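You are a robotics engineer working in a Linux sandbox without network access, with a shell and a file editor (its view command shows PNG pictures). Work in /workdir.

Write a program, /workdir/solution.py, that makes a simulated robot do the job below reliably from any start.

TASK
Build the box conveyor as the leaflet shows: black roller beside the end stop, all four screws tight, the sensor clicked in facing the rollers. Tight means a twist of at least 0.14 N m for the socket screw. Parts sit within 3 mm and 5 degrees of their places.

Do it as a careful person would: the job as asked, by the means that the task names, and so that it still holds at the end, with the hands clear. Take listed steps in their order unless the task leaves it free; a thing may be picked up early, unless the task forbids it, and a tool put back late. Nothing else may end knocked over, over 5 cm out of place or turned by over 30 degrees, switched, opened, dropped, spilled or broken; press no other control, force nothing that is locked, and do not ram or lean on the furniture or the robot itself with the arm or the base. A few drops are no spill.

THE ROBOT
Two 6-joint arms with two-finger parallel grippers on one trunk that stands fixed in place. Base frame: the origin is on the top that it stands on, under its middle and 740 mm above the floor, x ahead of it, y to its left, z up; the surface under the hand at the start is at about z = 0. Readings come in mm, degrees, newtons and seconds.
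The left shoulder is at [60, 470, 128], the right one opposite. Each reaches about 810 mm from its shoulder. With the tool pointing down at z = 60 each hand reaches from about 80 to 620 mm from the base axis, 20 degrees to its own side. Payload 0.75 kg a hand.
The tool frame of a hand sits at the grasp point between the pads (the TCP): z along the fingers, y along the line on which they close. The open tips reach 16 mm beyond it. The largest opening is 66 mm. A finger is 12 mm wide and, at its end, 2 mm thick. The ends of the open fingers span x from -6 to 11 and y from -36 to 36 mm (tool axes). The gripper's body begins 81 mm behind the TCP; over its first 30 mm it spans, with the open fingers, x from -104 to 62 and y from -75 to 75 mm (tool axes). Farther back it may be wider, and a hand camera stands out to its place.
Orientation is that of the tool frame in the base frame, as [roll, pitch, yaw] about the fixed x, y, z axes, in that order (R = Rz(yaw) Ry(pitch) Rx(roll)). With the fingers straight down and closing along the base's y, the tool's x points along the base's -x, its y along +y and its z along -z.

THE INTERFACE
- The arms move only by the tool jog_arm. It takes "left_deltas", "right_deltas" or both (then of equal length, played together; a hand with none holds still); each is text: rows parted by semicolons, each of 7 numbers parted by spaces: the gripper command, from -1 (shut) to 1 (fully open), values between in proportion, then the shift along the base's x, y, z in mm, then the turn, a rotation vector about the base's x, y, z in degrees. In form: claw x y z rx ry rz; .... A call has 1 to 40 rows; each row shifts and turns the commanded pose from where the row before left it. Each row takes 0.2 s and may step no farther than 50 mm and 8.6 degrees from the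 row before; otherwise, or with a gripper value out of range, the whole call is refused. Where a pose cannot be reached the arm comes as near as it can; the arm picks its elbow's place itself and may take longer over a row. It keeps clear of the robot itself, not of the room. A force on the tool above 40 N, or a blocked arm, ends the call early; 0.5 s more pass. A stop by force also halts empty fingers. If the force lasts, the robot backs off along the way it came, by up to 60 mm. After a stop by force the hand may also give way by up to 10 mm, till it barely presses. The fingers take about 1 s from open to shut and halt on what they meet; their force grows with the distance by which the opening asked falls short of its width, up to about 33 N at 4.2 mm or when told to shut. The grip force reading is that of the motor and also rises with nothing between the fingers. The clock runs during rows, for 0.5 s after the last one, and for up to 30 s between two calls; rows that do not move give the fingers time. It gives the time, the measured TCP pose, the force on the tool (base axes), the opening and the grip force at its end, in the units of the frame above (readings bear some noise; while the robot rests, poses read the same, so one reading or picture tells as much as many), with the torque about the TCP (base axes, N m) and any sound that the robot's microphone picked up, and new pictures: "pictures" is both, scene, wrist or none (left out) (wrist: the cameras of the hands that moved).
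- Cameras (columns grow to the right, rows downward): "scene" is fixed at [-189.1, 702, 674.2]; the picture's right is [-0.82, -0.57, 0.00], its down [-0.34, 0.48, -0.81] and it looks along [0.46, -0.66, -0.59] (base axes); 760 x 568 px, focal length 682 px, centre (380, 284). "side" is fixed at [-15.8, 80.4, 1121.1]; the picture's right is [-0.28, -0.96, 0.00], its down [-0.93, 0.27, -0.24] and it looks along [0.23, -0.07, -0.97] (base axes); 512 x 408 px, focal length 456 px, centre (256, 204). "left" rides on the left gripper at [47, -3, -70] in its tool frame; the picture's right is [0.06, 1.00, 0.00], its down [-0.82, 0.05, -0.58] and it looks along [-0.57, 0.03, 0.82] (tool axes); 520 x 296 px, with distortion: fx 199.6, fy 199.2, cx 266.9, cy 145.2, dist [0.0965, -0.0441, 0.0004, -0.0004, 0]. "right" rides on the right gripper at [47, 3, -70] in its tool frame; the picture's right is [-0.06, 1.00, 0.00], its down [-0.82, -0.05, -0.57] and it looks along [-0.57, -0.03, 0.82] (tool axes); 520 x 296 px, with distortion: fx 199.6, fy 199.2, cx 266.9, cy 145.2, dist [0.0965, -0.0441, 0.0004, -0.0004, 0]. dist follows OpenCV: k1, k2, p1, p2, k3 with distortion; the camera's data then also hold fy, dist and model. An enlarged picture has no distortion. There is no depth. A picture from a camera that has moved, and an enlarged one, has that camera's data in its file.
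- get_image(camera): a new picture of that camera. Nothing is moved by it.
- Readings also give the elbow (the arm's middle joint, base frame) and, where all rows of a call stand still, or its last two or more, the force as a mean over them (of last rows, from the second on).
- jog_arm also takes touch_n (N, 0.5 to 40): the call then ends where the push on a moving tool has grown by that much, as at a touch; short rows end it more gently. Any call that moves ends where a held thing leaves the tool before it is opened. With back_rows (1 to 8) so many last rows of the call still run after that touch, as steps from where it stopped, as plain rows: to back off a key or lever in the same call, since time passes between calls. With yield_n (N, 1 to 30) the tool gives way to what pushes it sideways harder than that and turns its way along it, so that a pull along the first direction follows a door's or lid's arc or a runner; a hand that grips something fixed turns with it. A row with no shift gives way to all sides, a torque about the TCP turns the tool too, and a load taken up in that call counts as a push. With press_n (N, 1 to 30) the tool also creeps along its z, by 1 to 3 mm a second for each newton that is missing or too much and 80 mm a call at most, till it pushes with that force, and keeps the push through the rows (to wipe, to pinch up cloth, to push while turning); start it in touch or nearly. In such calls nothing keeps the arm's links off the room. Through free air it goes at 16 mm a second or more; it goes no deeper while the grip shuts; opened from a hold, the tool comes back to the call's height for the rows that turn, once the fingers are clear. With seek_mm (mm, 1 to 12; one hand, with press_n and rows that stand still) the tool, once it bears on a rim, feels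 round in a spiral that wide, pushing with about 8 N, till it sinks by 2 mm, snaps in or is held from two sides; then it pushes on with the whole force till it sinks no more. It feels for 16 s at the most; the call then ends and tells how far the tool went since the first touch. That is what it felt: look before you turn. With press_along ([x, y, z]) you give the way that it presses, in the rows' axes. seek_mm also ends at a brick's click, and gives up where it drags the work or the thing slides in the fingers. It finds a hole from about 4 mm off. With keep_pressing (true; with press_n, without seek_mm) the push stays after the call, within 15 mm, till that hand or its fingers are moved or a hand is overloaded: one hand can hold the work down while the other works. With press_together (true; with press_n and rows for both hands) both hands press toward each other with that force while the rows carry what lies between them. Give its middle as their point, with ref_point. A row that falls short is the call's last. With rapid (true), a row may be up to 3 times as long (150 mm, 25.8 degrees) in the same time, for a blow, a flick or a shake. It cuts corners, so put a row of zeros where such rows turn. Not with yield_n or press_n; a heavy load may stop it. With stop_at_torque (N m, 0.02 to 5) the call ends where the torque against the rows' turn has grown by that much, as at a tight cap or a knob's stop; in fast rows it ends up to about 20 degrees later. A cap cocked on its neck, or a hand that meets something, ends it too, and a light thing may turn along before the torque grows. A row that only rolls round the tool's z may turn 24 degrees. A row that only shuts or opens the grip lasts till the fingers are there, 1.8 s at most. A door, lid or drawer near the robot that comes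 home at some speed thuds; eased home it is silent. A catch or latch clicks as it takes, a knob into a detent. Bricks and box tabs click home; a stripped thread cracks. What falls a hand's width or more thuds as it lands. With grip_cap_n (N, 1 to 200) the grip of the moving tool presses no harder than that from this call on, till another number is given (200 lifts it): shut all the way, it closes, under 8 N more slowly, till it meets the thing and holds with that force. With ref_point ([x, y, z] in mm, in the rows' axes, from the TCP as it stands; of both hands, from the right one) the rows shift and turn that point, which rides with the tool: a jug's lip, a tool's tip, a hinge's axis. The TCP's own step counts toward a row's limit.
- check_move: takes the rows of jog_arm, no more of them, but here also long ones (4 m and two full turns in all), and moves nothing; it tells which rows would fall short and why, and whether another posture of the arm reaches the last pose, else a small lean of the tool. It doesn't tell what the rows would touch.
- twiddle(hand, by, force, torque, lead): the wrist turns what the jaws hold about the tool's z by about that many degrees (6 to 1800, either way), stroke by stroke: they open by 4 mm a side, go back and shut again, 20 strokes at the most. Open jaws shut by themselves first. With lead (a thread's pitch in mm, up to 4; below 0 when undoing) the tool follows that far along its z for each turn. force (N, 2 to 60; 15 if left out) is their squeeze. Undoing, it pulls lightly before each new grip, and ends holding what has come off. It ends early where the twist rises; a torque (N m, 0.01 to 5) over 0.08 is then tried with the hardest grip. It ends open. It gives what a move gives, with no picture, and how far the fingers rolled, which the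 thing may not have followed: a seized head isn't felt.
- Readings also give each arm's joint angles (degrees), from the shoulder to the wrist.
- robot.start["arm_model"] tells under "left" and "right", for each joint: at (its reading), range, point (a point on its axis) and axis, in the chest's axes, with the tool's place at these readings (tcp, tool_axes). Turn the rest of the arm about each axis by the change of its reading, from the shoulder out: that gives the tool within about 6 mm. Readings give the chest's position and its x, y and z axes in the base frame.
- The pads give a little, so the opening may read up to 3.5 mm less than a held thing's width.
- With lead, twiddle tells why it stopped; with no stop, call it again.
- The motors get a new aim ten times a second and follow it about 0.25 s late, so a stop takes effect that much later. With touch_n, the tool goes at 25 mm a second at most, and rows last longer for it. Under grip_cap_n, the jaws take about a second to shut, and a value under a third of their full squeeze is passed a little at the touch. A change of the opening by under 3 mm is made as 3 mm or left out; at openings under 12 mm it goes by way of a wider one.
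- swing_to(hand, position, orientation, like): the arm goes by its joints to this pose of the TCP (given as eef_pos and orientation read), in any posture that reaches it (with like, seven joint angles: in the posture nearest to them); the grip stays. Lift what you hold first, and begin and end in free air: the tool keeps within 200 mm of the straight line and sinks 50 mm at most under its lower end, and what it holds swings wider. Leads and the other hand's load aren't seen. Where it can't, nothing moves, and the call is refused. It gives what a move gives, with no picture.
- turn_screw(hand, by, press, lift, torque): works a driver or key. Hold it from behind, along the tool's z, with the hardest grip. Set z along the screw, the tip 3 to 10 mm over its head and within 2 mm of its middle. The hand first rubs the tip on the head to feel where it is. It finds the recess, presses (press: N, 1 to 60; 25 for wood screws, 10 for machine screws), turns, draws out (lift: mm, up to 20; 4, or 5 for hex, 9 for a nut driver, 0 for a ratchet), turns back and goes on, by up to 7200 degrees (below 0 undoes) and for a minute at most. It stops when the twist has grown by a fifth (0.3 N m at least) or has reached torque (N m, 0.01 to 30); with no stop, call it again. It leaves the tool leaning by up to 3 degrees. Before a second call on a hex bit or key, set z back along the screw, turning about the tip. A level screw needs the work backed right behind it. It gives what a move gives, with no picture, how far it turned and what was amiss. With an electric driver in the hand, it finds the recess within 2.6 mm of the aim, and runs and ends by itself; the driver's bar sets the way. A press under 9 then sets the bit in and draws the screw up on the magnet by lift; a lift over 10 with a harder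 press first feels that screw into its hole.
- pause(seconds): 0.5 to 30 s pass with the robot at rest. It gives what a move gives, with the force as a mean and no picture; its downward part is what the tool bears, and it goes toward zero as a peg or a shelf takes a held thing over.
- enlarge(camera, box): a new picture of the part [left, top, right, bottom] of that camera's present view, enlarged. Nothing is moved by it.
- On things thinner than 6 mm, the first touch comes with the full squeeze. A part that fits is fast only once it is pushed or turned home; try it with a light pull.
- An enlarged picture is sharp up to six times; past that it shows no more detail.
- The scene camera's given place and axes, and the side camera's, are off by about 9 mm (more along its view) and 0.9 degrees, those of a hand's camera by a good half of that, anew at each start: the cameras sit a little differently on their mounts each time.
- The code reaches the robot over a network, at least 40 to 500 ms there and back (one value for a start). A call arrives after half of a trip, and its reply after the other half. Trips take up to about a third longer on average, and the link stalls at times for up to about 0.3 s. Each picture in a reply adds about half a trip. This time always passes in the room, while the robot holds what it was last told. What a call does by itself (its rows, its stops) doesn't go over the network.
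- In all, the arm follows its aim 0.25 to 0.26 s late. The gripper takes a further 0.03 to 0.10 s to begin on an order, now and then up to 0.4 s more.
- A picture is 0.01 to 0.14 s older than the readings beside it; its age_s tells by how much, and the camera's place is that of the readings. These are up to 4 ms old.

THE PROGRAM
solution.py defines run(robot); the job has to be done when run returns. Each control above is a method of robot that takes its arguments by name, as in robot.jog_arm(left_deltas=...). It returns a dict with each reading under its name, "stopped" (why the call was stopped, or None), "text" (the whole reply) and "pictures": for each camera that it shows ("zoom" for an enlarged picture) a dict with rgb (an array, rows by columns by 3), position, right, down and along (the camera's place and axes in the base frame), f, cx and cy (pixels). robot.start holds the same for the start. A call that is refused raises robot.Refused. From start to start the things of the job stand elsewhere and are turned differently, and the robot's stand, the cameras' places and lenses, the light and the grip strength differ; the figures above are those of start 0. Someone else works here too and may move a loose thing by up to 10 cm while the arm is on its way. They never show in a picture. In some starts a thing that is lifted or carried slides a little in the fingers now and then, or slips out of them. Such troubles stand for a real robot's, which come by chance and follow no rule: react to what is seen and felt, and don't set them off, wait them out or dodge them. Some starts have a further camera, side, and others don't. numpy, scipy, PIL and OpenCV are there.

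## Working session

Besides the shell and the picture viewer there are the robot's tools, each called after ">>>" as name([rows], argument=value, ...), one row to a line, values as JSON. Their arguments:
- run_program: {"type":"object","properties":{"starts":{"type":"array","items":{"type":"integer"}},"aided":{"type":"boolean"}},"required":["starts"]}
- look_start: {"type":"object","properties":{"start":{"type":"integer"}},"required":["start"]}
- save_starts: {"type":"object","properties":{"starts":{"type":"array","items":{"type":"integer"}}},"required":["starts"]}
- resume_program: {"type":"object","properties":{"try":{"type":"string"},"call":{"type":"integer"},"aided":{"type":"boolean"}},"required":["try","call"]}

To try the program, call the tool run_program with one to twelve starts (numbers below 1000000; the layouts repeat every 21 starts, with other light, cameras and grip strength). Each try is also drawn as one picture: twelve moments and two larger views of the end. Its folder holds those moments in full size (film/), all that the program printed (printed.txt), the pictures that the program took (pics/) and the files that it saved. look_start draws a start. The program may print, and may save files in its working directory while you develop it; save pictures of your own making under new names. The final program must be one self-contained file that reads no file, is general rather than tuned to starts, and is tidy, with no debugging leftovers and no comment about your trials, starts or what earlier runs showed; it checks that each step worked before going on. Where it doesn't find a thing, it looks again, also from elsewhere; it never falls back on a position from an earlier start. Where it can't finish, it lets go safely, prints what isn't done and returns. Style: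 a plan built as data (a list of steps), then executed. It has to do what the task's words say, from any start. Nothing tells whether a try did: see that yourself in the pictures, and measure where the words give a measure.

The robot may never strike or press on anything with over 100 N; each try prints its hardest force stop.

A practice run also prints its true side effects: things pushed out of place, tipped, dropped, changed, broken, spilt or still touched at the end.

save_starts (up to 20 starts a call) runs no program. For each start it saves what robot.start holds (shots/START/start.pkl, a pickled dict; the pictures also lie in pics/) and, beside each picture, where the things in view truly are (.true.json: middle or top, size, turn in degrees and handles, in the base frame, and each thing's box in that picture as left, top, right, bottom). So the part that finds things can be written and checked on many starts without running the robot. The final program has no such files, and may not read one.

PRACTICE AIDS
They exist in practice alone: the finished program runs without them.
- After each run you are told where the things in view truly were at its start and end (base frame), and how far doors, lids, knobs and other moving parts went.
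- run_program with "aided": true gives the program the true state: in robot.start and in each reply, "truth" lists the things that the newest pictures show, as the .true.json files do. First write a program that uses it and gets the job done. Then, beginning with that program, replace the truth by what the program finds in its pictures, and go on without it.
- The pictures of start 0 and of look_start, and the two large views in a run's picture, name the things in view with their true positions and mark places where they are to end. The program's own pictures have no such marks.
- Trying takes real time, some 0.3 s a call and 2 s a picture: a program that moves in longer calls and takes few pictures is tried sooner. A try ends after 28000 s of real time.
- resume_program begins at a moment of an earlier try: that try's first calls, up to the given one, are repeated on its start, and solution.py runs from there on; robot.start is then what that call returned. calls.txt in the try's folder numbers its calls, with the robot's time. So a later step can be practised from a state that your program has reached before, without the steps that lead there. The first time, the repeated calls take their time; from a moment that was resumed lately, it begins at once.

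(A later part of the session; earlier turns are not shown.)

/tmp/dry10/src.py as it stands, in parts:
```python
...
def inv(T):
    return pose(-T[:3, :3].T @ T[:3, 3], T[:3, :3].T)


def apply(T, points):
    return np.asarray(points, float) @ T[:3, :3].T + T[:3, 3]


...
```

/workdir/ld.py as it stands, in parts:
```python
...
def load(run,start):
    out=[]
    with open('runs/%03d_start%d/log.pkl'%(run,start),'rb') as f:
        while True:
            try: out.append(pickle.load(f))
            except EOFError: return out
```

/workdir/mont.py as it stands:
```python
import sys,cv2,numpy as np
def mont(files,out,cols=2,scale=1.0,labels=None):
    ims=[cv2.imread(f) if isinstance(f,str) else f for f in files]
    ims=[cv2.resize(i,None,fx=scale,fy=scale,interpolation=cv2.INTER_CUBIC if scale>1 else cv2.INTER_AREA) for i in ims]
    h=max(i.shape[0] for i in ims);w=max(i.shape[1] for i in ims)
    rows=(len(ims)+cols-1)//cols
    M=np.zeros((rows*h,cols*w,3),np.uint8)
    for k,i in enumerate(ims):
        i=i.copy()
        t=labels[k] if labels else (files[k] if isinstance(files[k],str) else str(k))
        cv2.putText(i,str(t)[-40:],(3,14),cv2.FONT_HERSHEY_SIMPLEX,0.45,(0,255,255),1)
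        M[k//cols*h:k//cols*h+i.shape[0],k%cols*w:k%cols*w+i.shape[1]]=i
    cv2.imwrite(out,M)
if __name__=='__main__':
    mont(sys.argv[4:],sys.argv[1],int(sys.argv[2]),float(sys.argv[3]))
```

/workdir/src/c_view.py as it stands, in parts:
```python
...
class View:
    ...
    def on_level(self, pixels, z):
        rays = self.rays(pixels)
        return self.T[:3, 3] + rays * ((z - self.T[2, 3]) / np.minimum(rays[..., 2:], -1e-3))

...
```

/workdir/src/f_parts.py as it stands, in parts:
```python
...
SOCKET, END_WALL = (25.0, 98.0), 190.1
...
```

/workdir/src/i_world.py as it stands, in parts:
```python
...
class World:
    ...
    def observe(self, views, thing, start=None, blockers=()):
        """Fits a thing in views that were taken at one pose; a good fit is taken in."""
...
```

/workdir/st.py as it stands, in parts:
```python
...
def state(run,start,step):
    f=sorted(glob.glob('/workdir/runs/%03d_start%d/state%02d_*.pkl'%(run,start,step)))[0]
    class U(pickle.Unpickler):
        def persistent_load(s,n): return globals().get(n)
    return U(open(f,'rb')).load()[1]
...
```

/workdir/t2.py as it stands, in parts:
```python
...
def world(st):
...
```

```bash
cd /workdir && cat src/d_links.py src/e_belief.py src/g_eye.py; cat mk.sh; cat body.py; cat pv.py
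```

```text
# ---------------------------------------------------------------- the links of an arm

JOINT_AXES = np.array([Z, Y, Y, Z, Y, Z])
JOINT_RANGES = np.array([(-165, 165), (-60, 77), (30, 160), (-125, 125), (14, 120), (-168, 168)], float)


class Links:
    """Kinematics in these joints: swing, lean from upright, elbow bend, forearm roll, wrist bend, tool roll."""

    def __init__(self, model, chest):
        points = np.array(model["point"], float) + chest
        self.shoulder = points[1]
        self.upper, self.fore = np.linalg.norm(points[3] - points[1]), np.linalg.norm(points[5] - points[3])
        self.hand = np.linalg.norm(model["tcp"] + chest - points[5])

    def chain(self, q):
        """The pose of every joint (it turns about its axis in JOINT_AXES), and of the tool."""
        offsets = [self.shoulder, 0, self.upper * Z, self.fore * Z, 0, 0]
        T, frames = np.eye(4), []
        for offset, axis, angle in zip(offsets, JOINT_AXES, q):
            T = T @ pose(offset, rot(axis * angle))
            frames.append(T)
        return np.array(frames), T @ shift(z=self.hand)

    def levers(self, frames, tool):
        """The axes of the joints, and the lever of a weight at the tool about each of them, in half metres."""
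        axes = np.einsum("jab,jb->ja", frames[:, :3, :3], JOINT_AXES)
        return axes, (np.cross(tool[:3, 3] - frames[:, :3, 3], -Z) * axes).sum(1) / 500

    def elbows(self, q):
        return self.shoulder + self.upper * Rotation.from_euler("ZY", q[:, :2], degrees=True).apply(Z)

    def tools(self, q):
        """The tool's poses for many sets of joint angles."""
        forearm = Rotation.from_euler("ZY", np.c_[q[:, 0], q[:, 1] + q[:, 2]], degrees=True)
        T = np.tile(np.eye(4), (len(q), 1, 1))
        T[:, :3, :3] = (forearm * Rotation.from_euler("ZYZ", q[:, 3:], degrees=True)).as_matrix()
        T[:, :3, 3] = self.elbows(q) + self.fore * forearm.apply(Z) + self.hand * T[:, :3, 2]
        return T

    def joints(self, T):
        """Joint angles for one tool pose or many; the elbow is straight where a pose is too far."""
        x, y, z = np.moveaxis(T[..., :3, 3] - self.hand * T[..., :3, 2] - self.shoulder, -1, 0)
        swing, span = np.arctan2(y, x), np.sqrt(x * x + y * y + z * z)
        bend = np.arccos(np.clip((span ** 2 - self.upper ** 2 - self.fore ** 2) / (2 * self.upper * self.fore), -1, 1))
        lean = np.arctan2(np.hypot(x, y), z) - np.arctan2(self.fore * np.sin(bend), self.upper + self.fore * np.cos(bend))
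        c, s, cp, sp = np.cos(swing), np.sin(swing), np.cos(lean + bend), np.sin(lean + bend)
        forearm = np.stack([np.stack(row, -1) for row in ((c * cp, s * cp, -sp), (-s, c, 0 * c), (c * sp, s * sp, cp))], -2)
        W = forearm @ T[..., :3, :3]
        wrist = [np.arctan2(W[..., 1, 2], W[..., 0, 2]), np.arccos(np.clip(W[..., 2, 2], -1, 1)), np.arctan2(W[..., 2, 1], -W[..., 2, 0])]
        return np.degrees(np.stack([swing, lean, bend] + wrist, -1))

    def drawn_in(self, T, share):
        """The pose at the same height, within reach, and by that share nearer to an easy distance from the shoulder."""
        wrist = T[:3, 3] - self.hand * T[:3, 2] - self.shoulder
        out = np.hypot(*wrist[:2])
        wanted = min(out + share * (330 - out), np.sqrt(max(575 ** 2 - wrist[2] ** 2, 200 ** 2)))
        return shift(*wrist[:2] * (wanted / out - 1)) @ T


def hand_balls(gap):
    """Balls (centre and radius, tool axes) that stand for the gripper; on the fingers they are mere points."""
    balls = [(x, 0, z, r) for x, z, r in ((50, -78, 12), (50, -96, 17), (28, -94, 18), (-45, -108, 27), (-75, -110, 28),
                                          (-100, -114, 30), (0, -135, 46), (0, -175, 46), (0, -215, 46))]
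    balls += [(-8, y, -96, 25) for y in (-42, -21, 0, 21, 42)]
    for side in (1, -1):
        balls += [(x, side * (gap / 2 + y), z, 0) for x in (-27, -13, 1, 15, 29) for y in (3.5, 25) for z in (-46, -62, -78)]
        balls += [(-5, side * (gap / 2 + 26), -95, 19)]
        for up in (0, 2.5, 5, 8, 12, 16, 21, 26, 32, 39, 47):
            balls += [(x, side * (gap / 2 + y), 16 - up, 0) for x in np.linspace(-3.2 - 0.285 * up, 8 + 0.225 * up, 3)
                      for y in (0.065 * up, 2 + 0.36 * up)]
    return np.array(balls, float)
# ---------------------------------------------------------------- what the readings miss


class Belief:
    """One Kalman filter for the errors of both arms and for the poses of all things."""

    def __init__(self):
        self.members, self.cover = [], np.zeros((0, 0))

    def slots(self, member):
        first = sum(m.size for m in self.members[:self.members.index(member)])
        return slice(first, first + member.size)

    def add(self, member, cover):
        self.drop(member)
        self.members.append(member)
        self.cover = block_diag(self.cover, cover)

    def drop(self, member):
        if member in self.members:
            self.cover = np.delete(np.delete(self.cover, self.slots(member), 0), self.slots(member), 1)
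            self.members.remove(member)

    def fade(self, member, keep, noise):
        at = self.slots(member)
        self.cover[at] *= keep[:, None]
        self.cover[:, at] *= keep
        self.cover[at, at] += noise

    def learn(self, H, information, pull):
        """Takes in a measurement of H times the errors, given in information form."""
        soften = np.linalg.inv(4 * np.eye(6) + information @ spread(0.08, 0.08, 0.08, 0.03, 0.03, 0.03))
        information, pull, across = soften @ information, soften @ pull, self.cover @ H.T
        gain = across @ np.linalg.inv(np.eye(6) + information @ H @ across)
        for member in self.members:
            member.adjust(gain[self.slots(member)] @ pull)
        self.cover -= gain @ information @ across.T
        self.cover = (self.cover + self.cover.T) / 2


class Calibration:
    """The errors of one arm: a step at each joint, sag, and a part that holds only near the present pose."""

    NEARBY = np.array([0.4, 0.4, 0.4, 0.12, 0.12, 0.12])
    size = 46

    def __init__(self, links, belief):
        self.links, self.belief = links, belief
        sigmas = [np.r_[1.5, 1.5, 1.5, 0.5 + 1.8 * axis] for axis in JOINT_AXES]
        belief.add(self, spread(*np.ravel(sigmas), 1, 1, 1, 1, *self.NEARBY))
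        self.x, self.last = np.zeros(self.size), np.eye(4)

    def adjust(self, step):
        self.x += step

    def model(self, reading):
        """The true pose of the tool, and how it depends on the errors (in the tool's axes)."""
        frames, tool = self.links.chain(self.links.joints(reading))
        levers = self.links.levers(frames, tool)[1]
        sag = np.r_[0, self.x[36:40] * levers[1:5], 0]
        T, before, bent = np.eye(4), np.eye(4), []
        for j, frame in enumerate(frames):
            T = T @ inv(before) @ frame @ turn(*JOINT_AXES[j] * sag[j]) @ twist(self.x[6 * j:6 * j + 6])
            before = frame
            bent.append(T)
        T = T @ inv(before) @ reading @ twist(self.x[40:])
        steps = [adjoint(inv(T) @ frame) for frame in bent]
        return T, np.hstack(steps + [steps[j][:, 3:] @ JOINT_AXES[j][:, None] * levers[j] for j in range(1, 5)] + [np.eye(6)])

    def true(self, reading):
        return self.model(reading)[0]

    def reading_for(self, goal):
        reading = goal
        for _ in range(5):
            reading = reading @ inv(self.true(reading)) @ goal
        return reading

    def offsets(self):
        """About how much each joint's true angle exceeds its reading."""
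        return (self.x[:36].reshape(6, 6)[:, 3:] * JOINT_AXES).sum(1)

    def travel(self, reading):
        """Forgets the part that holds only near by, as far as the tool has moved on."""
        way = gap_to(self.last, reading)
        keep = np.exp(-np.linalg.norm(way[:3]) / 200 - np.linalg.norm(way[3:]) / 50)
        self.x[40:] *= keep
        self.belief.fade(self, np.r_[np.ones(40), np.full(6, keep)], spread(*np.zeros(40), *self.NEARBY) * (1 - keep ** 2))
        self.last = reading
# ---------------------------------------------------------------- a hand's camera


class Eye:
    """Turns a hand camera's pictures into views whose poses are corrected for the errors of arm and mount."""

    def __init__(self, calibration, mount):
        self.calibration = calibration
        self.nominal = self.mount = mount
        self.gains = np.ones(3)

    def tune(self, pictures, gap):
        """Finds the colour cast, and the camera's true place from where the open fingers appear."""
        self.gains = white_balance(pictures)
        views = [View(p, self.nominal, self.gains) for p in pictures]
        A = adjoint(self.nominal)
        cover = A @ spread(4, 4, 4, 0.35, 0.35, 0.35) @ A.T
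        wide = [v for v in views if v.f < 300]
        for view in wide:
            view.blind[200:] = True
        starts = [self.nominal @ shift(x, y) @ inv(self.nominal) for x, y in ((0, 0), (6, 0), (-6, 0), (0, 6), (0, -6))]
        fits = [Fit(finger_shape(gap), wide, T, 2 * cover, layer="dark", widths=(12, 6, 3, 1.5)) for T in starts]
        fit = Fit(finger_shape(gap), views, np.eye(4), cover, layer="dark", widths=(3, 2, 1.2), start=max(fits, key=lambda f: f.support).T)
        self.mount = inv(fit.T) @ self.nominal
        return fit.share

    def view(self, picture, gap):
        view = View(picture, self.mount, self.gains)
        view.blind = view.silhouette(finger_shape(gap).placed(np.eye(4)), 1.5 + view.f / 150)
        view.eye, view.reading = self, camera_pose(picture) @ inv(self.nominal)
        return self.correct(view)

    def correct(self, view):
        view.tool = self.calibration.true(view.reading)
        view.T = view.tool @ self.mount
        return view


class Chart:
    """A colour layer of several views, laid out on a level plane; what the solids hide counts as not seen."""

    def __init__(self, views, layer, z, cell, solids=(), box=(20, 680, -720, 720)):
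        xs, ys = np.arange(box[0], box[1], cell), np.arange(box[2], box[3], cell)
        self.cell = cell
        self.points = np.stack(np.meshgrid(xs, ys, [z], indexing="ij"), -1)[:, :, 0].astype(float)
        above = [(None, np.maximum(corners, (-np.inf, -np.inf, z))) for _, corners in solids if corners[:, 2].max() > z]
        total, weights = np.zeros(self.points.shape[:2]), np.zeros(self.points.shape[:2])
        for view in views:
            pixels, rays = view.project(self.points), self.points - view.T[:3, 3]
            weight = view.shows(pixels, 1, view.silhouette(above, 2)) * (rays @ view.T[:3, 2] > 20) * (9e4 / (rays ** 2).sum(-1)) ** 2
            total += weight * view.sample(layer, pixels)
            weights += weight
        self.seen = weights > 0.03
        self.values = total / np.maximum(weights, 1e-9) * self.seen

    def largest_patch(self):
        count, labels, stats, _ = cv2.connectedComponentsWithStats(cv2.erode((self.values > 0.5).astype(np.uint8), disc(1)))
        if count < 2:
            raise Trouble("the table or the leaflet is not in sight")
        return self.points[labels == 1 + stats[1:, cv2.CC_STAT_AREA].argmax()]

    def cells(self, points):
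        return np.round((np.asarray(points)[..., 1::-1] - self.points[0, 0, 1::-1]) / self.cell).astype(np.int32)

    def confine(self, outline, solids):
        """Clears the colour outside an outline and under the solids."""
        mask = cv2.fillConvexPoly(np.zeros(self.seen.shape, np.uint8), self.cells(outline), 1)
        for _, corners in solids:
            cv2.fillConvexPoly(mask, cv2.convexHull(self.cells(corners)), 0)
        mask = cv2.erode(mask, disc(8 / self.cell)) > 0
        self.values, self.seen = self.values * mask, self.seen | ~mask
        return self

    def footprint(self, solids, reach):
        size = 2 * reach + 1
        mask = np.zeros((5 * size,) * 2, np.float32)
        for _, corners in solids:
            cv2.fillConvexPoly(mask, cv2.convexHull(np.round(5 * (corners[:, 1::-1] * 0.95 / self.cell + reach) + 2).astype(np.int32)), 1)
        return cv2.resize(mask, (size, size), interpolation=cv2.INTER_AREA)

    def matches(self, kind, rest, least, most):
        """Poses at which the footprint of a kind is most filled with the colour, and most free of it around."""
        border, reach = disc(max(8, kind.length / 20) / self.cell), int((0.7 * kind.length + 12) / self.cell)
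        signed = ((2 * self.values - 1) * self.seen).astype(np.float32)
        best, yaws = np.full(signed.shape, -1.0), np.zeros(signed.shape)
        for yaw in np.arange(0, kind.symmetry, np.clip(900 / kind.length, 3, 15)):
            inside = self.footprint(kind.bulk.placed(turn(z=yaw) @ rest), reach)
            around = cv2.dilate(inside, border) - cv2.dilate(inside, disc(1))
            score = cv2.filter2D(signed, -1, 0.6 * inside / inside.sum() - 0.4 * around / around.sum(), borderType=cv2.BORDER_CONSTANT)
            yaws[score > best] = yaw
            best = np.maximum(best, score)
        found = []
        while len(found) < most and best.max() > least:
            at = np.unravel_index(best.argmax(), best.shape)
            found.append((best[at], shift(*self.points[at][:2]) @ turn(z=yaws[at]) @ rest))
            for point in apply(found[-1][1], kind.spine):
                best[np.linalg.norm(self.points[..., :2] - point[:2], axis=-1) < max(1.3 * kind.radius, 16)] = -1
        return found
#!/bin/bash
# mk.sh [RUN START STEP [STOP [extra.py]]] : resume from the saved state before STEP;  mk.sh - - - STOP
cd /workdir
R=""; if [ -n "$1" ] && [ "$1" != "-" ]; then R=$(ls /workdir/runs/$(printf '%03d' $1)_start$2/state$(printf '%02d' $3)_*.pkl | head -1); echo $R; fi
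(cat head.py; for f in src/*.py; do cat $f; echo; echo; done; cat rec.py; sed "s#RESUMEPATH#$R#; s#STOPAT#${4:-99}#" body.py; [ -n "$5" ] && cat $5) > solution.py; python3 -m py_compile solution.py
import io, os
RESUME = 'RESUMEPATH'
STOP = STOPAT
def _ids():
    return {k: v for k, v in globals().items() if isinstance(v, Kind) or (isinstance(v, type) and v.__module__ == Kind.__module__)}
def save_state(job, k, name):
    ids = {id(v): n for n, v in _ids().items()}; ids[id(job.robot)] = 'robot'
    class P(pickle.Pickler):
        def persistent_id(s, o): return ids.get(id(o))
    with open(name, 'wb') as f: P(f).dump((k, job))
def load_state(name, robot):
    ids = dict(_ids(), robot=robot)
    class U(pickle.Unpickler):
        def persistent_load(s, n): return ids[n]
    return U(open(name, 'rb')).load()
CUR = {}
def spy(cls, name, after):
    f = getattr(cls, name)
    def g(self, *a, **k):
        r = f(self, *a, **k); after(self, r, *a, **k); return r
    setattr(cls, name, g)
def fmt(v, d=1): return ' '.join('%.*f' % (d, x) for x in v)
NAMES = {'black roller': 'brake roller', 'rail': 'guide rail', 'screw': 'socket screw', 'sensor': 'box sensor'}
def near(kind, T):
    c = [t['centre'] + [t['tilt']] for t in REC[0].truth if t['name'] == NAMES.get(kind.name, kind.name) and 'centre' in t]
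    return min(c, key=lambda p: np.linalg.norm(p[:3] - T[:3, 3])) if c else None
def terr(kind, T):
    p = near(kind, T)
    return fmt(T[:3, 3] - p[:3]) if p else '-'
def where(arm):
    job, step = CUR['job'], CUR['step']
    if arm.part and step.kind is arm.part:
        S = job.world.frame.T @ step.seat; L = arm.load()
        if np.linalg.norm(L[:3, 3] - S[:3, 3]) < 70:
            e = apply(inv(job.world.frame.T), apply(L, arm.part.spine[[0, -1]])); h = apply(step.seat, arm.part.spine[[0, -1]])
            d = min((e - h, e[::-1] - h), key=np.linalg.norm)
            return 'seat ' + fmt(d.mean(0)) + ' ends ' + fmt((d[1] - d[0]) / 2)
    return 'tool ' + fmt(arm.tool[:3, 3])
def seatpos():
    return fmt((CUR['job'].world.frame.T @ CUR['step'].seat)[:2, 3]) if CUR['step'].kind else ''
def instrument():
    spy(Arm, 'follow', lambda a, r, J, *x, **k: note('   move', a.side[0], where(a), 'miss', fmt(a.reading[:3, 3] - a.links.chain(J[-1])[1][:3, 3]), 'F', fmt(r[a.side + '_ft_force'], 0), r.get('sound') or ''))
    spy(Arm, 'open', lambda a, r, o: note('   open', a.side[0], o, 'gap %.1f' % a.gap))
    spy(Job, 'measure', lambda j, r, a, *f: note('  measure', r, where(a), 'hold', fmt(untwist(inv(a.hold.T))), 'err', terr(a.part, a.load()), 'S', seatpos(), 'q', fmt(a.q[1:], 0), CUR['hand'], *CUR['fits'][-1:]))
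    spy(World, 'confirm', lambda w, r, v, t, *x: note('  confirm', r, t.kind.name, fmt(t.T[:3, 3]), 'err', terr(t.kind, t.T), 'fits', *CUR['fits'][-1:]))
    spy(Job, 'gauge', lambda j, r, a, k, *x: note('  gauge', k.name, float(r), 'truth', near(k, j.world.frame.T @ x[0]), 'fits', *CUR['fits'][-5:]))
    spy(World, 'search', lambda w, r, v, k, *x: k in PARTS and note('  search', k.name, len(v), [fmt(t.T[:3, 3], 0) for t in w.of(k)]))
    spy(Planner, 'first_move', lambda p, m, *x, **k: m.arm and note(" plan", m.arm.side, m.thing.kind.name, fmt(m.thing.T[:3, 3]), 'cost %.0f' % m.cost, 'tilt %.0f' % np.degrees(np.arccos(-m.tool()[2, 2] * .99999)),
        'hold', fmt(untwist(inv(m.hold.T)), 0), 'open', m.hold.opening, 'spot', m.spot is not None and fmt(m.spot[:3, 3], 0)))
    f0 = refine; CUR['fits'] = []
    def refine2(kind, *a, **k):
        f = f0(kind, *a, **k); CUR['fits'] = CUR['fits'][-5:] + ['%s:%.2f/%d/%.1f' % (kind.name[:3], f.share, f.count, f.fill)]; return f
    globals()['refine'] = refine2
    globals()['print'] = lambda *a: note('!!', *a)
#EXTRA
def run(robot):
    robot = Rec(robot); REC.append(robot); instrument(); first = 0
    open('src.py', 'w').write(open(__file__).read())
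    if RESUME:
        first, job = load_state(RESUME, robot)
    else: job = Job(robot)
    CUR['job'] = job; out = []
    try:
        for k, step in enumerate(PLAN):
            if k < first: continue
            if k >= STOP: break
            CUR['step'] = step; note('STEP', k, step.name); t0 = robot.t
            if k: save_state(job, k, 'state%02d_%d.pkl' % (k, robot.n))
            ok = job.do(step); out.append('%d%s' % (robot.t - t0, '' if ok else 'FAIL'))
            if not ok: break
        else: k += 1
        save_state(job, k, 'state%02d_%d_end.pkl' % (k, robot.n))
    except Exception:
        note(traceback.format_exc()); out.append('EXC')
    import builtins; builtins.print(*out)
# pv.py RUN START cols width calls... : montage of logged pictures
import sys, cv2, numpy as np
from ld import load
L=load(int(sys.argv[1]),int(sys.argv[2])); cols,w=int(sys.argv[3]),int(sys.argv[4]); H=int(w*0.62)
def im(i):
    p=list(L[i][2]['pictures'].values())[0]; a=cv2.imdecode(p['rgb'],1)[:,:,::-1]
    s=min(w/a.shape[1],H/a.shape[0]); a=cv2.resize(a,None,fx=s,fy=s); a=np.pad(a,((0,H-a.shape[0]),(0,w-a.shape[1]),(0,0)))
    return cv2.putText(a.copy(),str(i),(4,16),0,.5,(0,0,255),1)
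ims=[im(int(i)) for i in sys.argv[5:]]
while len(ims)%cols: ims.append(ims[0]*0)
cv2.imwrite('o.png',np.vstack([np.hstack(ims[k:k+cols]) for k in range(0,len(ims),cols)]))
```

```bash
cd /workdir && cat x20.py; cat ld.py st.py dev.py; cat runs/024_start10/notes.txt | cut -c1-220 | tail -30; python3 pv.py 24 10 2 760 9 14 19 24
```

```text
def _look(job, step):
    fr = job.world.frame
    P = (fr.T @ shift(*SOCKET, 50))[:3, 3]
    for side, yaw, pitch in ((0, 0, 30), (0, 90, 20), (1, 0, 35), (0, 0, -10), (1, -60, 20)):
        arm = job.arms[side]; arm.open(66)
        job.travel(arm, shift(*P) @ down(yaw, pitch) @ shift(z=-50))
        job.pictures(arm, P + np.array([[-15, -15, 0], [15, 15, 0], [-15, 15, 0], [15, -15, 0]]))
    arm = job.arms[0]
    job.travel(arm, shift(430, 60, 170) @ down(0, -35))
    for box in ((0, 0, 520, 296), (130, 0, 390, 148), (0, 0, 260, 148), (260, 0, 520, 148)): arm.picture(box)
    job.travel(arm, shift(400, 60, 200) @ down(0, 55))
    for box in ((0, 0, 520, 296), (130, 0, 390, 148), (0, 0, 260, 148), (260, 0, 520, 148)): arm.picture(box)
    return True
PLAN[20].action = _look
import pickle
def load(run,start):
    out=[]
    with open('runs/%03d_start%d/log.pkl'%(run,start),'rb') as f:
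        while True:
            try: out.append(pickle.load(f))
            except EOFError: return out
from dev import *
import sys, __main__
def state(run,start,step):
    f=sorted(glob.glob('/workdir/runs/%03d_start%d/state%02d_*.pkl'%(run,start,step)))[0]
    class U(pickle.Unpickler):
        def persistent_load(s,n): return globals().get(n)
    return U(open(f,'rb')).load()[1]
if __name__=='__main__':
    job=state(*map(int,sys.argv[1:4]))
    for t in job.world.things: print(t.kind.name, t.T[:3,3], round(heading(t.T[:3,0])))
import glob,pickle,numpy as np,cv2,time
np.set_printoptions(precision=2,suppress=True,linewidth=200)
exec(open('/workdir/head.py').read())
for _f in sorted(glob.glob('/workdir/src/*.py')): exec(compile(open(_f).read(),_f,'exec'))
from lg import *
from mont import mont
def undist(p):
    if 'dist' not in p: return p
    K=np.array([[p['f'],0,p['cx']-.5],[0,p['fy'],p['cy']-.5],[0,0,1]]); s=1.25
    K2=np.array([[p['f']*s,0,p['cx']*s-.5],[0,p['f']*s,p['cy']*s-.5],[0,0,1]])
    m=cv2.initUndistortRectifyMap(K,np.array(p['dist']),None,K2,(650,370),cv2.CV_32FC1)
    q=dict(p); q['rgb']=cv2.remap(p['rgb'],m[0],m[1],cv2.INTER_CUBIC,borderMode=cv2.BORDER_REPLICATE); q.update(f=p['f']*s,cx=p['cx']*s,cy=p['cy']*s); del q['dist']
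    q['blind']=(m[0]<1)|(m[0]>518)|(m[1]<1)|(m[1]>294)
    return q
def draw(view,items,scale=1.5,blockers=(),img=None):
    im=cv2.resize(np.clip(view.rgb[:,:,::-1],0,255).astype(np.uint8) if img is None else img,None,fx=scale,fy=scale,interpolation=cv2.INTER_CUBIC).copy()
    for k,(shape,T) in enumerate(items):
        m=Marks(view,shape,T,2,blockers,'plain',3.0)
        for p in m.pixels: 
            x,y=np.round((p+.5)*scale-.5).astype(int); im[max(y,0):y+1,max(x,0):x+1]=[(0,0,255),(0,255,255),(255,0,255),(0,255,0),(255,255,0)][k%5]
            if scale>=1.5: im[max(y,0):y+2,max(x,0):x+2]=im[y,x]
    return im
def tool(st,h): return pose(st[h+'_eef_pos'],Rotation.from_euler('xyz',st[h+'_orientation'],degrees=True).as_matrix())
0 0s STEP 20 set the sensor
1 1640s    open l 66 gap 65.5
2 1643s    move r tool 296.3 -409.8 227.2 miss -3.6 0.1 2.3 F 12 5 4 
3 1648s    move l tool 380.3 55.4 79.5 miss 0.0 1.6 -0.6 F 6 -5 12 
6 1650s    open l 66 gap 65.5
7 1656s    move l tool 399.8 28.9 96.9 miss -0.6 1.6 -0.2 F 2 -1 7 
10 1658s    open r 66 gap 65.9
11 1664s    move l tool 300.2 411.6 224.1 miss 0.2 1.6 -0.9 F 12 -4 3 
12 1669s    move r tool 364.9 -53.4 80.9 miss -1.9 -2.0 5.3 F -16 -17 8 
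15 1671s    open l 66 gap 65.5
16 1676s    move r tool 298.7 -411.8 226.0 miss -1.2 -1.9 1.1 F 12 3 6 
17 1681s    move l tool 391.9 10.8 98.6 miss 0.1 0.6 -0.9 F -13 21 -2 
20 1683s    open r 66 gap 65.9
21 1688s    move l tool 300.2 410.7 224.6 miss 0.2 0.7 -0.4 F 13 -4 3 
22 1693s    move r tool 409.2 -2.3 98.4 miss 0.2 2.4 1.2 F -19 -22 -4 
25 1698s    move r tool 298.5 -411.6 226.9 miss -1.4 -1.7 2.0 F 12 3 4 
26 1703s    move l tool 430.7 60.8 170.8 miss 0.7 0.8 0.8 F -10 16 -2 
31 1709s    move l tool 317.8 122.5 198.0 miss -28.6 21.0 17.7 F -11 8 -1 
```

View /workdir/o.png

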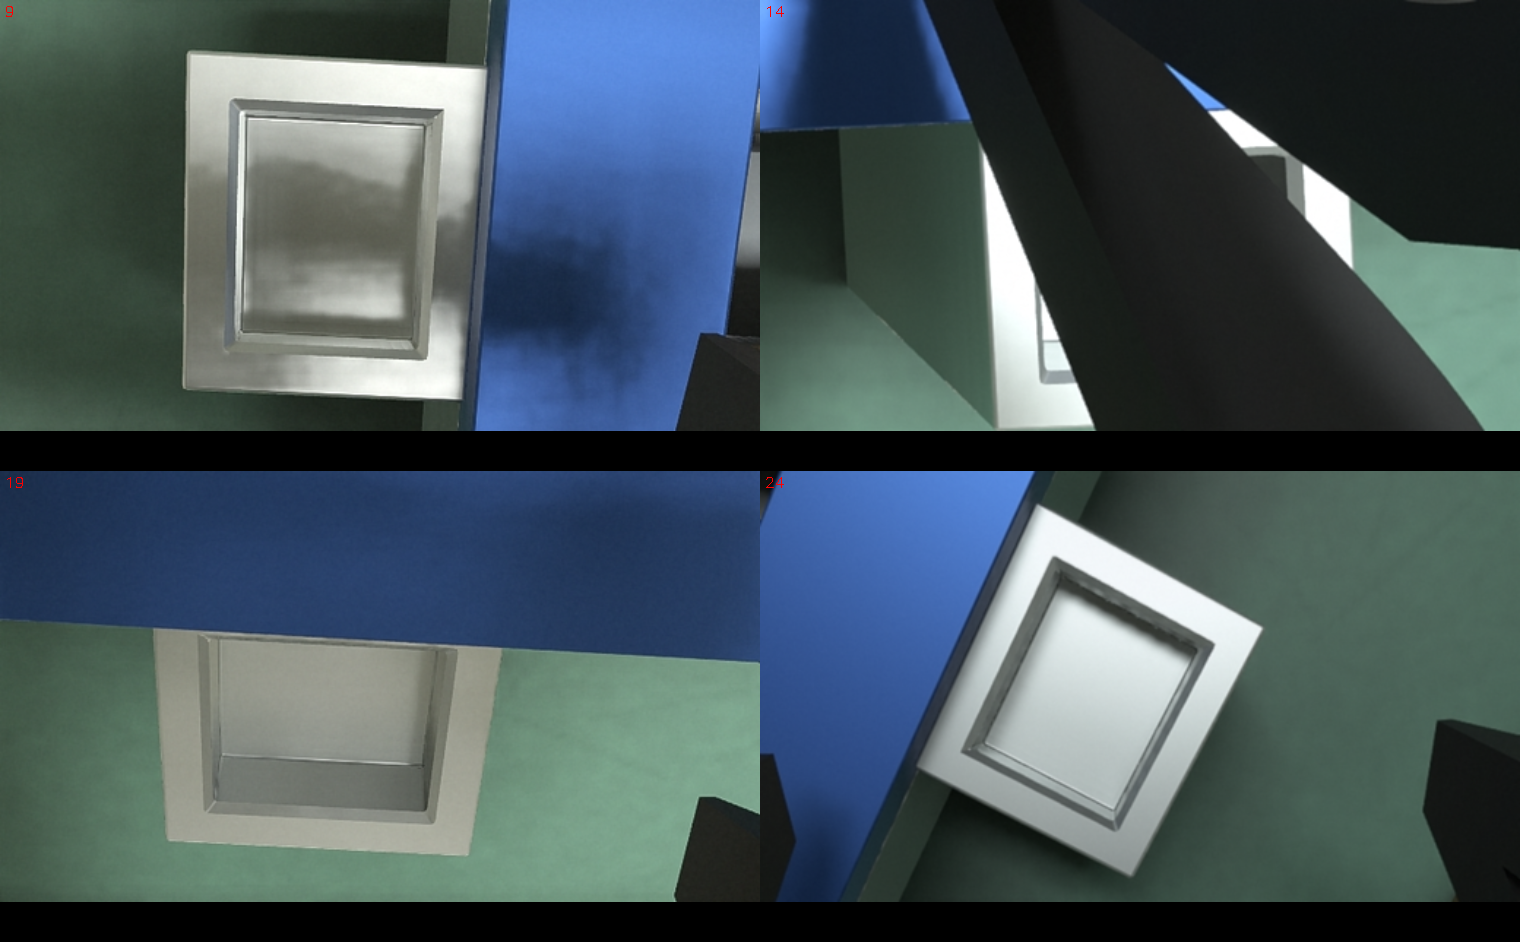

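```bash
cd /workdir && cat > q7.py <<'E'
from st import *
from ld import load
job=state(22,10,20); L=load(24,10)
def view(i,arm):
    p=dict(list(L[i][2]['pictures'].values())[0]); p['rgb']=cv2.imdecode(p['rgb'],1)
    return arm.eye.view(p,66)
arm=job.arms[0]
vs=[view(18,arm),view(19,arm)]
job.world.observe(vs,job.world.frame)
v=vs[1]; F=job.world.frame.T
print(v.size)
im=cv2.resize(np.clip(v.rgb[:,:,::-1],0,255).astype(np.uint8),None,fx=2.4,fy=2.4,interpolation=cv2.INTER_CUBIC)
cv2.imwrite('o.png',im)
s=760/v.size[0]
s=min(s,471/v.size[1])
def P(x,y): return np.array([x,y-471])/s
for name,pts,z in (('top',[(168,840),(470,855)],55.8),('mouth',[(204,810),(436,822)],55.8),('cham',[(215,798),(427,808)],54),):
    print(name,apply(inv(F),v.on_level(np.array([P(*p) for p in pts]),z))-np.r_[SOCKET,0])
for z in (47,45,43,42,41,40):
    print(z,apply(inv(F),v.on_level(np.array([P(220,756),P(423,765)]),z))-np.r_[SOCKET,0])
print(apply(inv(F),v.T[:3,3])-np.r_[SOCKET,0])
E
python3 q7.py
```

```text
[520 295]
top [[ 17.66  15.85  55.56]
 [-18.17  15.73  55.58]]
mouth [[ 13.29  11.17  55.57]
 [-13.61  11.13  55.58]]
cham [[ 12.17  10.72  53.77]
 [-12.56  10.53  53.78]]
47 [[ 12.17   9.68  46.77]
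 [-12.2    9.4   46.78]]
45 [[ 12.36  11.06  44.77]
 [-12.41  10.78  44.78]]
43 [[ 12.56  12.45  42.77]
 [-12.61  12.15  42.78]]
42 [[ 12.65  13.14  41.77]
 [-12.72  12.84  41.78]]
41 [[ 12.75  13.83  40.77]
 [-12.82  13.53  40.78]]
40 [[ 12.84  14.52  39.77]
 [-12.92  14.22  39.78]]
[  0.41 -74.7  168.92]
```

```bash
cd /workdir && cat runs/023_start10/notes.txt | cut -c1-330 | head -40; cat runs/023_start10/printed.txt | tail -20; cat rec.py; python3 pv.py 24 10 2 760 27 28 32 33
```

```text
0 0s STEP 21 click the sensor in
1 1896s    open l 36 gap 35.9
2 1900s    move r tool 298.4 -410.3 225.2 miss -1.6 -0.4 0.2 F 11 4 3 
3 1905s    move l tool 395.9 14.0 111.6 miss -0.4 3.6 -2.0 F -12 21 -3 
5 1905s !! click the sensor in: the sensor cannot be made out in its place
6 1908s    open l 36 gap 35.9
7 1909s    move l tool 396.2 12.4 112.5 miss -0.2 1.9 -1.1 F -15 22 -5 
9 1909s !! click the sensor in: the sensor cannot be made out in its place
10 1912s    open l 36 gap 35.9
11 1913s    move l tool 396.8 12.2 112.2 miss 0.5 1.6 -1.4 F -15 22 -4 
13 1913s !! click the sensor in: the sensor cannot be made out in its place
14 1916s    open l 36 gap 35.9
15 1917s    move l tool 397.2 11.9 111.7 miss 0.9 1.4 -1.9 F -10 18 -2 
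17 1917s !! click the sensor in: the sensor cannot be made out in its place
18 1920s    open l 36 gap 35.9
19 1921s    move l tool 396.7 11.1 111.4 miss 0.3 0.6 -2.2 F -13 22 -6 
21 1921s !! click the sensor in: the sensor cannot be made out in its place
22 1923s    open l 36 gap 35.9
23 1925s    move l tool 397.1 11.5 110.1 miss 0.7 1.0 -3.5 F -7 12 -4 
25 1925s !! click the sensor in: the sensor cannot be made out in its place
26 1927s    open l 36 gap 35.9
27 1929s    move l tool 396.1 10.6 109.7 miss -0.3 0.2 -3.9 F -8 14 -3 
29 1929s !! click the sensor in: the sensor cannot be made out in its place
30 1932s    move l tool 393.0 15.5 141.3 miss -0.6 1.0 1.6 F 2 -2 -8 
31 1933s    open l 36 gap 35.9
32 1935s    move l tool 394.8 12.5 109.8 miss -1.6 2.1 -3.8 F -4 4 2 
34 1935s !! click the sensor in: the sensor cannot be made out in its place
35 1938s    move l tool 393.3 16.6 139.0 miss -0.1 1.7 -0.8 F 2 -1 -8 
36 1939s    open l 36 gap 35.9
37 1941s    move l tool 395.8 12.2 109.2 miss -0.5 1.8 -4.5 F 1 -4 5 
39 1941s !! click the sensor in: the sensor cannot be made out in its place
40 1943s    move l tool 393.0 17.9 137.6 miss -0.6 2.2 -1.5 F 1 -2 -8 
41 1944s    open l 36 gap 35.9
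42 1946s    move l tool 396.1 10.5 109.3 miss -0.3 0.1 -4.4 F 1 -1 6 
44 1946s !! click the sensor in: the sensor cannot be made out in its place
45 1949s    move l tool 392.4 16.9 138.6 miss -0.5 1.0 -0.7 F 1 -1 -8 
46 1950s    open l 36 gap 35.9
47 1952s    move l tool 394.9 11.8 108.7 miss -1.5 1.4 -5.0 F 2 -2 6 
49 1952s !! click the sensor in: the sensor cannot be made out in its place
50 1955s    move l tool 393.2 14.8 137.9 miss 0.2 0.0 -0.8 F 2 -3 -8 
2033 7


# ---- development only
import pickle, time, traceback
def _pack(r):
    r = dict(r)
    if r.get('pictures'):
        r['pictures'] = {c: dict(p, rgb=cv2.imencode('.png', p['rgb'])[1]) for c, p in r['pictures'].items()}
    return r
class Rec:
    def __init__(s, robot):
        s._r = robot; s.start = robot.start; s.Refused = robot.Refused; s._f = open('log.pkl', 'wb'); s.n = 0; s.t = 0; s.truth = []
        pickle.dump(('start', {}, _pack(robot.start)), s._f)
    def __getattr__(s, name):
        def call(**k):
            s.n += 1
            try: r = getattr(s._r, name)(**k)
            except s.Refused as e:
                pickle.dump((name, k, {'refused': str(e)}), s._f); s._f.flush(); note('REFUSED', name, e); raise
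            pickle.dump((name, k, _pack(r)), s._f); s._f.flush(); s.t = r.get('t', s.t); s.truth = r.get('truth') or s.truth
            return r
        return call
_N = []
def note(*a):
    np.set_printoptions(precision=2, suppress=True, linewidth=200)
    if not _N: _N.append(open('notes.txt', 'w'))
    __import__('builtins').print('%d %.0fs' % (REC[0].n, REC[0].t), *['%.2f' % v if isinstance(v, float) else v for v in a], file=_N[0], flush=True)
REC = []
```

View /workdir/o.png

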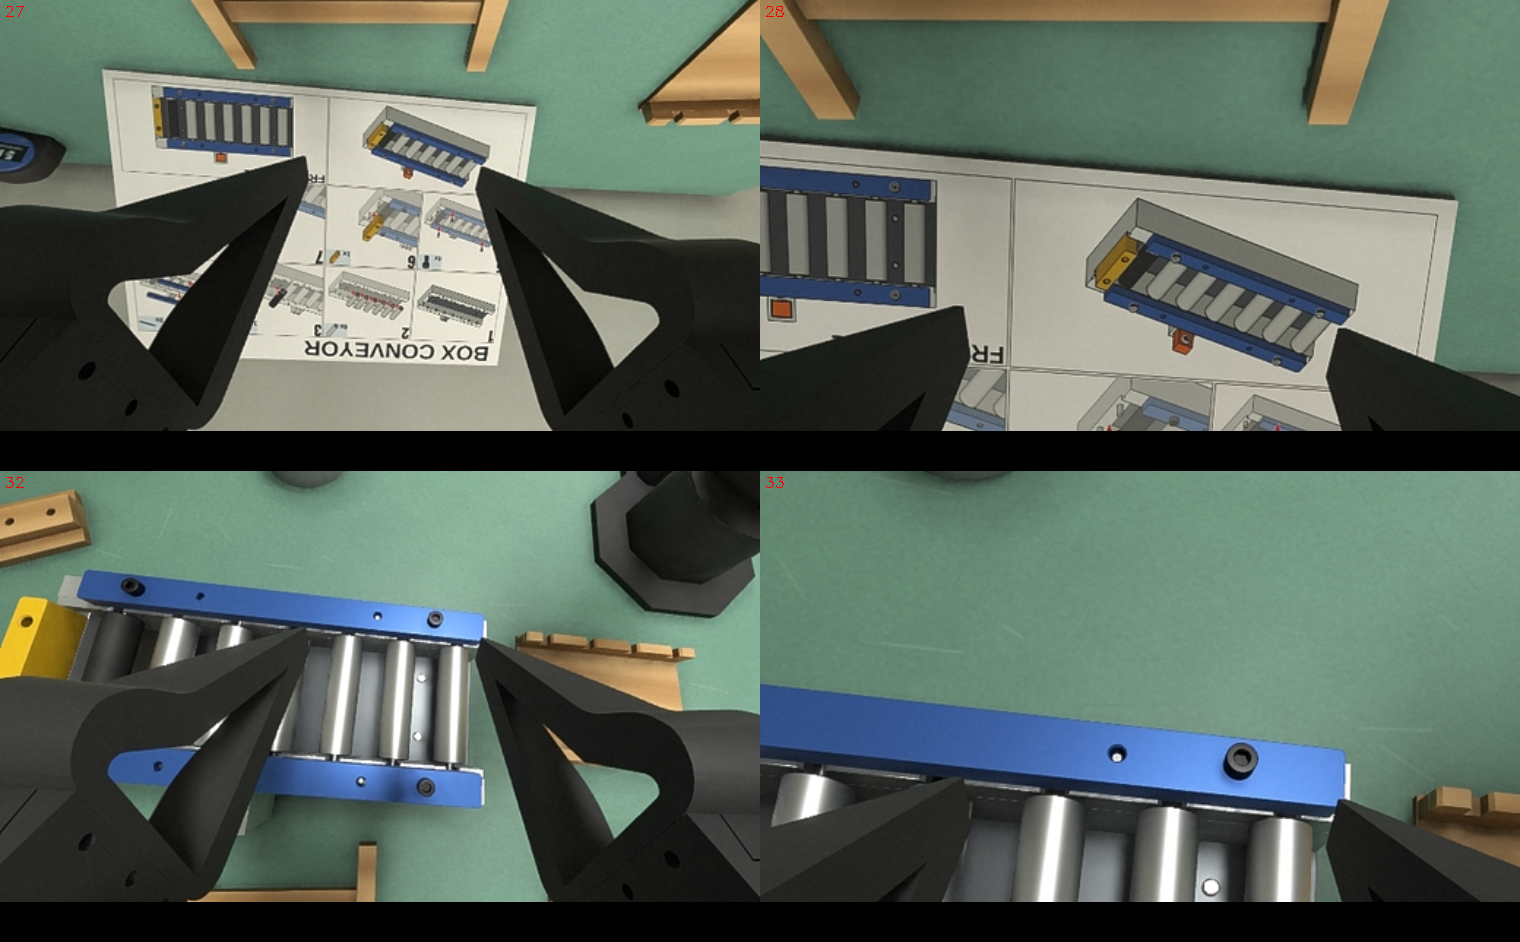

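```bash
cd /workdir && cat runs/023_start10/notes.txt | cut -c1-420 | tail -28; cat > q8.py <<'E'
from ld import load
import sys
L=load(23,10)
for i,(n,k,r) in enumerate(L):
    if 'press_n' in k and k['press_n'] in (16,30): print(i,r['text'][:1500]); print([t for t in r.get('truth',[]) if 'sensor' in t['name']])
print([t for t in L[-1][2].get('truth',[])][:3])
E
python3 q8.py
```

```text
82 1994s 20 401.9 8.7 86.7 179.8 15.2 178.4 -6.7 1.9 24.9 [400.0, 9.0, 67.0, 3] ['t: 1994.5']
83 1996s 25 403.6 8.8 85.7 -180.0 15.4 178.5 -11.0 5.9 30.4 [401.0, 9.0, 67.0, 6] ['t: 1996.5']
84 1998s 30 405.4 9.1 84.0 -179.8 15.6 178.5 -9.1 14.8 -0.5 [401.0, 9.0, 67.0, 6] ['t: 1998.3', 'stops so far: 1, the hardest at 40 N', 'stopped in row 6 (left hand): the force on the tool passed its limit at 40 N (the readings are from after the stop); the commanded pose is now the measured one']
85 2000s    open l 36 gap 35.9
86 2002s    move l tool 396.9 11.2 106.2 miss -1.4 0.8 -7.9 F -13 21 -5 
88 2002s !! click the sensor in: the sensor cannot be made out in its place
89 2004s    move l tool 394.0 13.4 138.2 miss -0.5 -1.4 2.0 F 2 -2 -8 
90 2006s    open l 36 gap 35.9
91 2007s    move l tool 396.7 11.4 111.5 miss 0.3 1.0 -2.1 F -4 3 4 
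93 2007s   gauge sensor 5.99 truth [399.0, 10.0, 67.0, 0] fits fra:0.75/735/1.0 sen:0.51/386/0.5 sen:0.56/415/0.4 sen:0.74/420/0.5 sen:0.49/432/0.6
94 2010s    move l tool 399.8 12.7 95.0 miss 1.5 2.3 -2.1 F 2 -2 5 
95 2011s    move l tool 399.5 10.8 96.9 miss 1.2 0.4 -0.2 F -14 23 -5 
96 2012s    move l tool 397.9 10.7 96.6 miss -0.4 0.3 -0.5 F 17 -26 1 
97 2014s    move l tool 399.4 11.1 87.5 miss 1.1 0.7 -1.6 F 0 -2 6 
99 2016s    open l 0 gap 22.9
100 2018s 5 402.7 9.1 89.0 179.1 14.9 178.4 0.3 -6.3 11.1 [400.0, 10.0, 67.0, 0] ['t: 2018.3', 'stops so far: 1, the hardest at 40 N']
101 2020s 8 402.7 9.2 89.0 179.2 15.0 178.4 -1.0 -3.3 9.5 [400.0, 10.0, 67.0, 0] ['t: 2020.4', 'stops so far: 1, the hardest at 40 N']
102 2022s 12 402.9 9.1 88.9 179.4 15.1 178.4 -4.5 -1.7 16.9 [400.0, 10.0, 67.0, 1] ['t: 2022.4', 'stops so far: 1, the hardest at 40 N']
103 2024s 16 403.8 8.8 88.6 179.6 15.2 178.5 -4.1 -0.9 22.1 [400.0, 9.0, 67.0, 2] ['t: 2024.4', 'stops so far: 1, the hardest at 40 N']
104 2026s 20 405.6 8.8 87.8 180.0 15.5 178.6 -5.8 0.0 25.7 [401.0, 9.0, 67.0, 6] ['t: 2026.4', 'stops so far: 1, the hardest at 40 N']
105 2028s 25 406.4 8.6 86.9 -179.9 15.7 178.6 -10.5 7.1 30.1 [401.0, 9.0, 67.0, 7] ['t: 2028.4', 'stops so far: 1, the hardest at 40 N']
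106 2030s 30 408.5 9.0 84.6 -179.7 15.8 178.6 -9.7 16.4 -1.9 [401.0, 9.0, 67.0, 7] ['t: 2030.4', 'stops so far: 2, the hardest at 41 N', 'stopped in row 6 (left hand): the force on the tool passed its limit at 41 N (the readings are from after the stop); the commanded pose is now the measured one']
107 2032s    open l 36 gap 35.9
108 2034s    move l tool 397.6 11.6 109.3 miss -0.7 1.2 -4.8 F -14 23 -5 
110 2034s   gauge sensor 5.99 truth [399.0, 10.0, 67.0, 0] fits fra:0.76/730/1.0 sen:0.53/386/0.5 sen:0.54/413/0.4 sen:0.74/418/0.5 sen:0.51/428/0.6
110 2034s STEP 22 take the hands away
111 2037s !! take the hands away: the left arm was stopped: stopped in row 5 (left hand): the force on the tool passed its limit at 40 N (the readings are from after the stop); the commanded pose is now the measured one
112 2041s    move l tool 300.2 409.1 213.1 miss 0.2 -0.9 -11.9 F 12 -4 3 
81 t: 1992.5
left_eef_pos: [401.4, 9.0, 87.0]
left_orientation: [179.5, 15.0, 178.3]
left_ft_force: [-3.3, -4.8, 21.1]
left_mean force: [-1.58, -5.29, 20.97]
left_wrist_torque: [0.87, 0.6, 0.25]
left_finger_gap: 22.9
left_grip_force: 31.6
left_joint angles: [57.9, 42.4, 0.0, 53.3, -13.1, 76.6, 58.4]
left_elbow: [190.9, 262.0, 310.0]
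right_eef_pos: [301.3, -414.0, 227.0]
right_orientation: [-177.0, 1.1, -178.7]
right_ft_force: [1.0, 0.4, 0.2]
right_mean force: [0.66, 0.37, -0.09]
right_wrist_torque: [-0.01, 0.01, 0.04]
right_finger_gap: 65.9
right_grip_force: 0.1
right_joint angles: [15.6, -21.4, 0.0, 111.9, -3.2, 89.2, 14.4]
right_elbow: [7.9, -483.9, 429.2]
left joints allow a turn about the tool's z of: [230.0, -110.0]
chest position: [0.2, -0.2, 128.1]
chest axes: [[1.0, 0.0, 0.0002], [0.0, 1.0, 0.0], [-0.0002, 0.0, 1.0]]
[{'name': 'box sensor', 'centre': [400.0, 10.0, 67.0], 'size': [24.0, 24.0, 40.0], 'yaw': -90.0, 'tilt': 1, 'foot_top_z': [47.0, 87.0]}]
84 t: 1998.3
left_eef_pos: [405.4, 9.1, 84.0]
left_orientation: [-179.8, 15.6, 178.5]
left_ft_force: [-9.1, 14.8, -0.5]
left_mean force: [-13.12, 9.59, 30.0]
left_wrist_torque: [-0.29, -0.32, -0.08]
left_finger_gap: 22.9
left_grip_force: 31.9
left_joint angles: [57.6, 42.3, 0.0, 54.2, -13.2, 75.0, 58.5]
left_elbow: [192.1, 263.2, 310.1]
right_eef_pos: [301.2, -414.1, 227.1]
right_orientation: [-177.0, 1.1, -178.7]
right_ft_force: [0.4, 0.8, 0.5]
right_mean force: [0.85, 0.24, 0.21]
right_wrist_torque: [-0.03, 0.01, -0.01]
right_finger_gap: 65.9
right_grip_force: 0.0
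right_joint angles: [15.6, -21.4, 0.0, 111.9, -3.2, 89.2, 14.4]
right_elbow: [8.1, -485.0, 428.9]
left joints allow a turn about the tool's z of: [230.0, -110.0]
chest position: [0.2, -0.2, 128.1]
chest axes: [[1.0, -0.0001, 0.0], [0.0001, 1.0, 0.0], [0.0, 0.0, 1.0]]
stops so far: 1, the hardest at 40 N
stopped in row 6 (left hand): the force on the tool passed its limit at 40 N (the readings are from after the stop); the commanded pose is now the measured one
[{'name': 'box sensor', 'centre': [401.0, 9.0, 67.0], 'size': [24.0, 24.0, 40.0], 'yaw': -90.0, 'tilt': 6, 'foot_top_z': [46.0, 89.0]}]
103 t: 2024.4
left_eef_pos: [403.8, 8.8, 88.6]
left_orientation: [179.6, 15.2, 178.5]
left_ft_force: [-4.1, -0.9, 22.1]
left_mean force: [-4.3, -1.26, 20.57]
left_wrist_torque: [0.84, 0.71, 0.26]
left_finger_gap: 22.9
left_grip_force: 32.1
left_joint angles: [57.7, 42.6, 0.0, 52.6, -13.1, 76.9, 58.3]
left_elbow: [192.2, 261.1, 309.0]
right_eef_pos: [301.2, -414.0, 227.2]
right_orientation: [-177.0, 1.2, -178.8]
right_ft_force: [1.2, 0.8, -1.0]
right_mean force: [0.51, -0.03, 0.03]
right_wrist_torque: [0.0, -0.05, 0.05]
right_finger_gap: 65.9
right_grip_force: 0.0
right_joint angles: [15.6, -21.4, 0.0, 111.9, -3.2, 89.2, 14.4]
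right_elbow: [8.0, -485.1, 429.0]
left joints allow a turn about the tool's z of: [230.0, -110.0]
chest position: [0.2, -0.2, 128.1]
chest axes: [[1.0, 0.0, 0.0002], [0.0, 1.0, 0.0], [-0.0002, 0.0, 1.0]]
stops so far: 1, the hardest at 40 N
[{'name': 'box sensor', 'centre': [400.0, 9.0, 67.0], 'size': [24.0, 24.0, 40.0], 'yaw': -90.0, 'tilt': 2, 'foot_top_z': [47.0, 88.0]}]
106 t: 2030.4
left_eef_pos: [408.5, 9.0, 84.6]
left_orientation: [-179.7, 15.8, 178.6]
left_ft_force: [-9.7, 16.4, -1.9]
left_mean force: [-16.21, 13.2, 30.49]
left_wrist_torque: [-0.33, -0.4, -0.08]
left_finger_gap: 22.9
left_grip_force: 32.3
left_joint angles: [57.3, 42.5, 0.0, 53.7, -13.3, 74.9, 58.4]
left_elbow: [193.0, 263.1, 309.1]
right_eef_pos: [301.2, -414.1, 227.3]
right_orientation: [-177.0, 1.2, -178.8]
right_ft_force: [0.5, -0.2, 0.8]
right_mean force: [0.27, 0.22, -0.13]
right_wrist_torque: [0.0, -0.02, 0.04]
right_finger_gap: 65.9
right_grip_force: 0.0
right_joint angles: [15.6, -21.4, 0.0, 111.9, -3.2, 89.2, 14.4]
right_elbow: [8.0, -485.1, 429.0]
left joints allow a turn about the tool's z of: [230.0, -110.0]
chest position: [0.2, -0.2, 128.1]
chest axes: [[1.0, -0.0001, 0.0], [0.0001, 1.0, 0.0], [0.0, 0.0, 1.0]]
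stops so far: 2, the hardest at 41 N
stopped in row 6 (left hand): the force on the tool passed its limit at 41 N (the readings are from after the stop); the commanded pose is now the measured one
[{'name': 'box sensor', 'centre': [401.0, 9.0, 67.0], 'size': [24.0, 24.0, 40.0], 'yaw': -90.0, 'tilt': 7, 'foot_top_z': [46.0, 89.0]}]
[{'name': 'steel roller', 'centre': [302.0, 185.0, 40.0], 'size': [27.0, 122.0, 27.0], 'yaw': -90.0, 'tilt': 0, 'foot_top_z': [26.0, 54.0]}, {'name': 'steel roller', 'centre': [303.0, 135.0, 40.0], 'size': [27.0, 122.0, 27.0], 'yaw': -90.0, 'tilt': 0, 'foot_top_z': [26.0, 54.0]}, {'name': 'steel roller', 'centre': [303.0, 85.0, 40.0], 'size': [27.0, 122.0, 27.0], 'yaw': 90.0, 'tilt': 0, 'foot_top_z': [26.0, 54.0]}]
```

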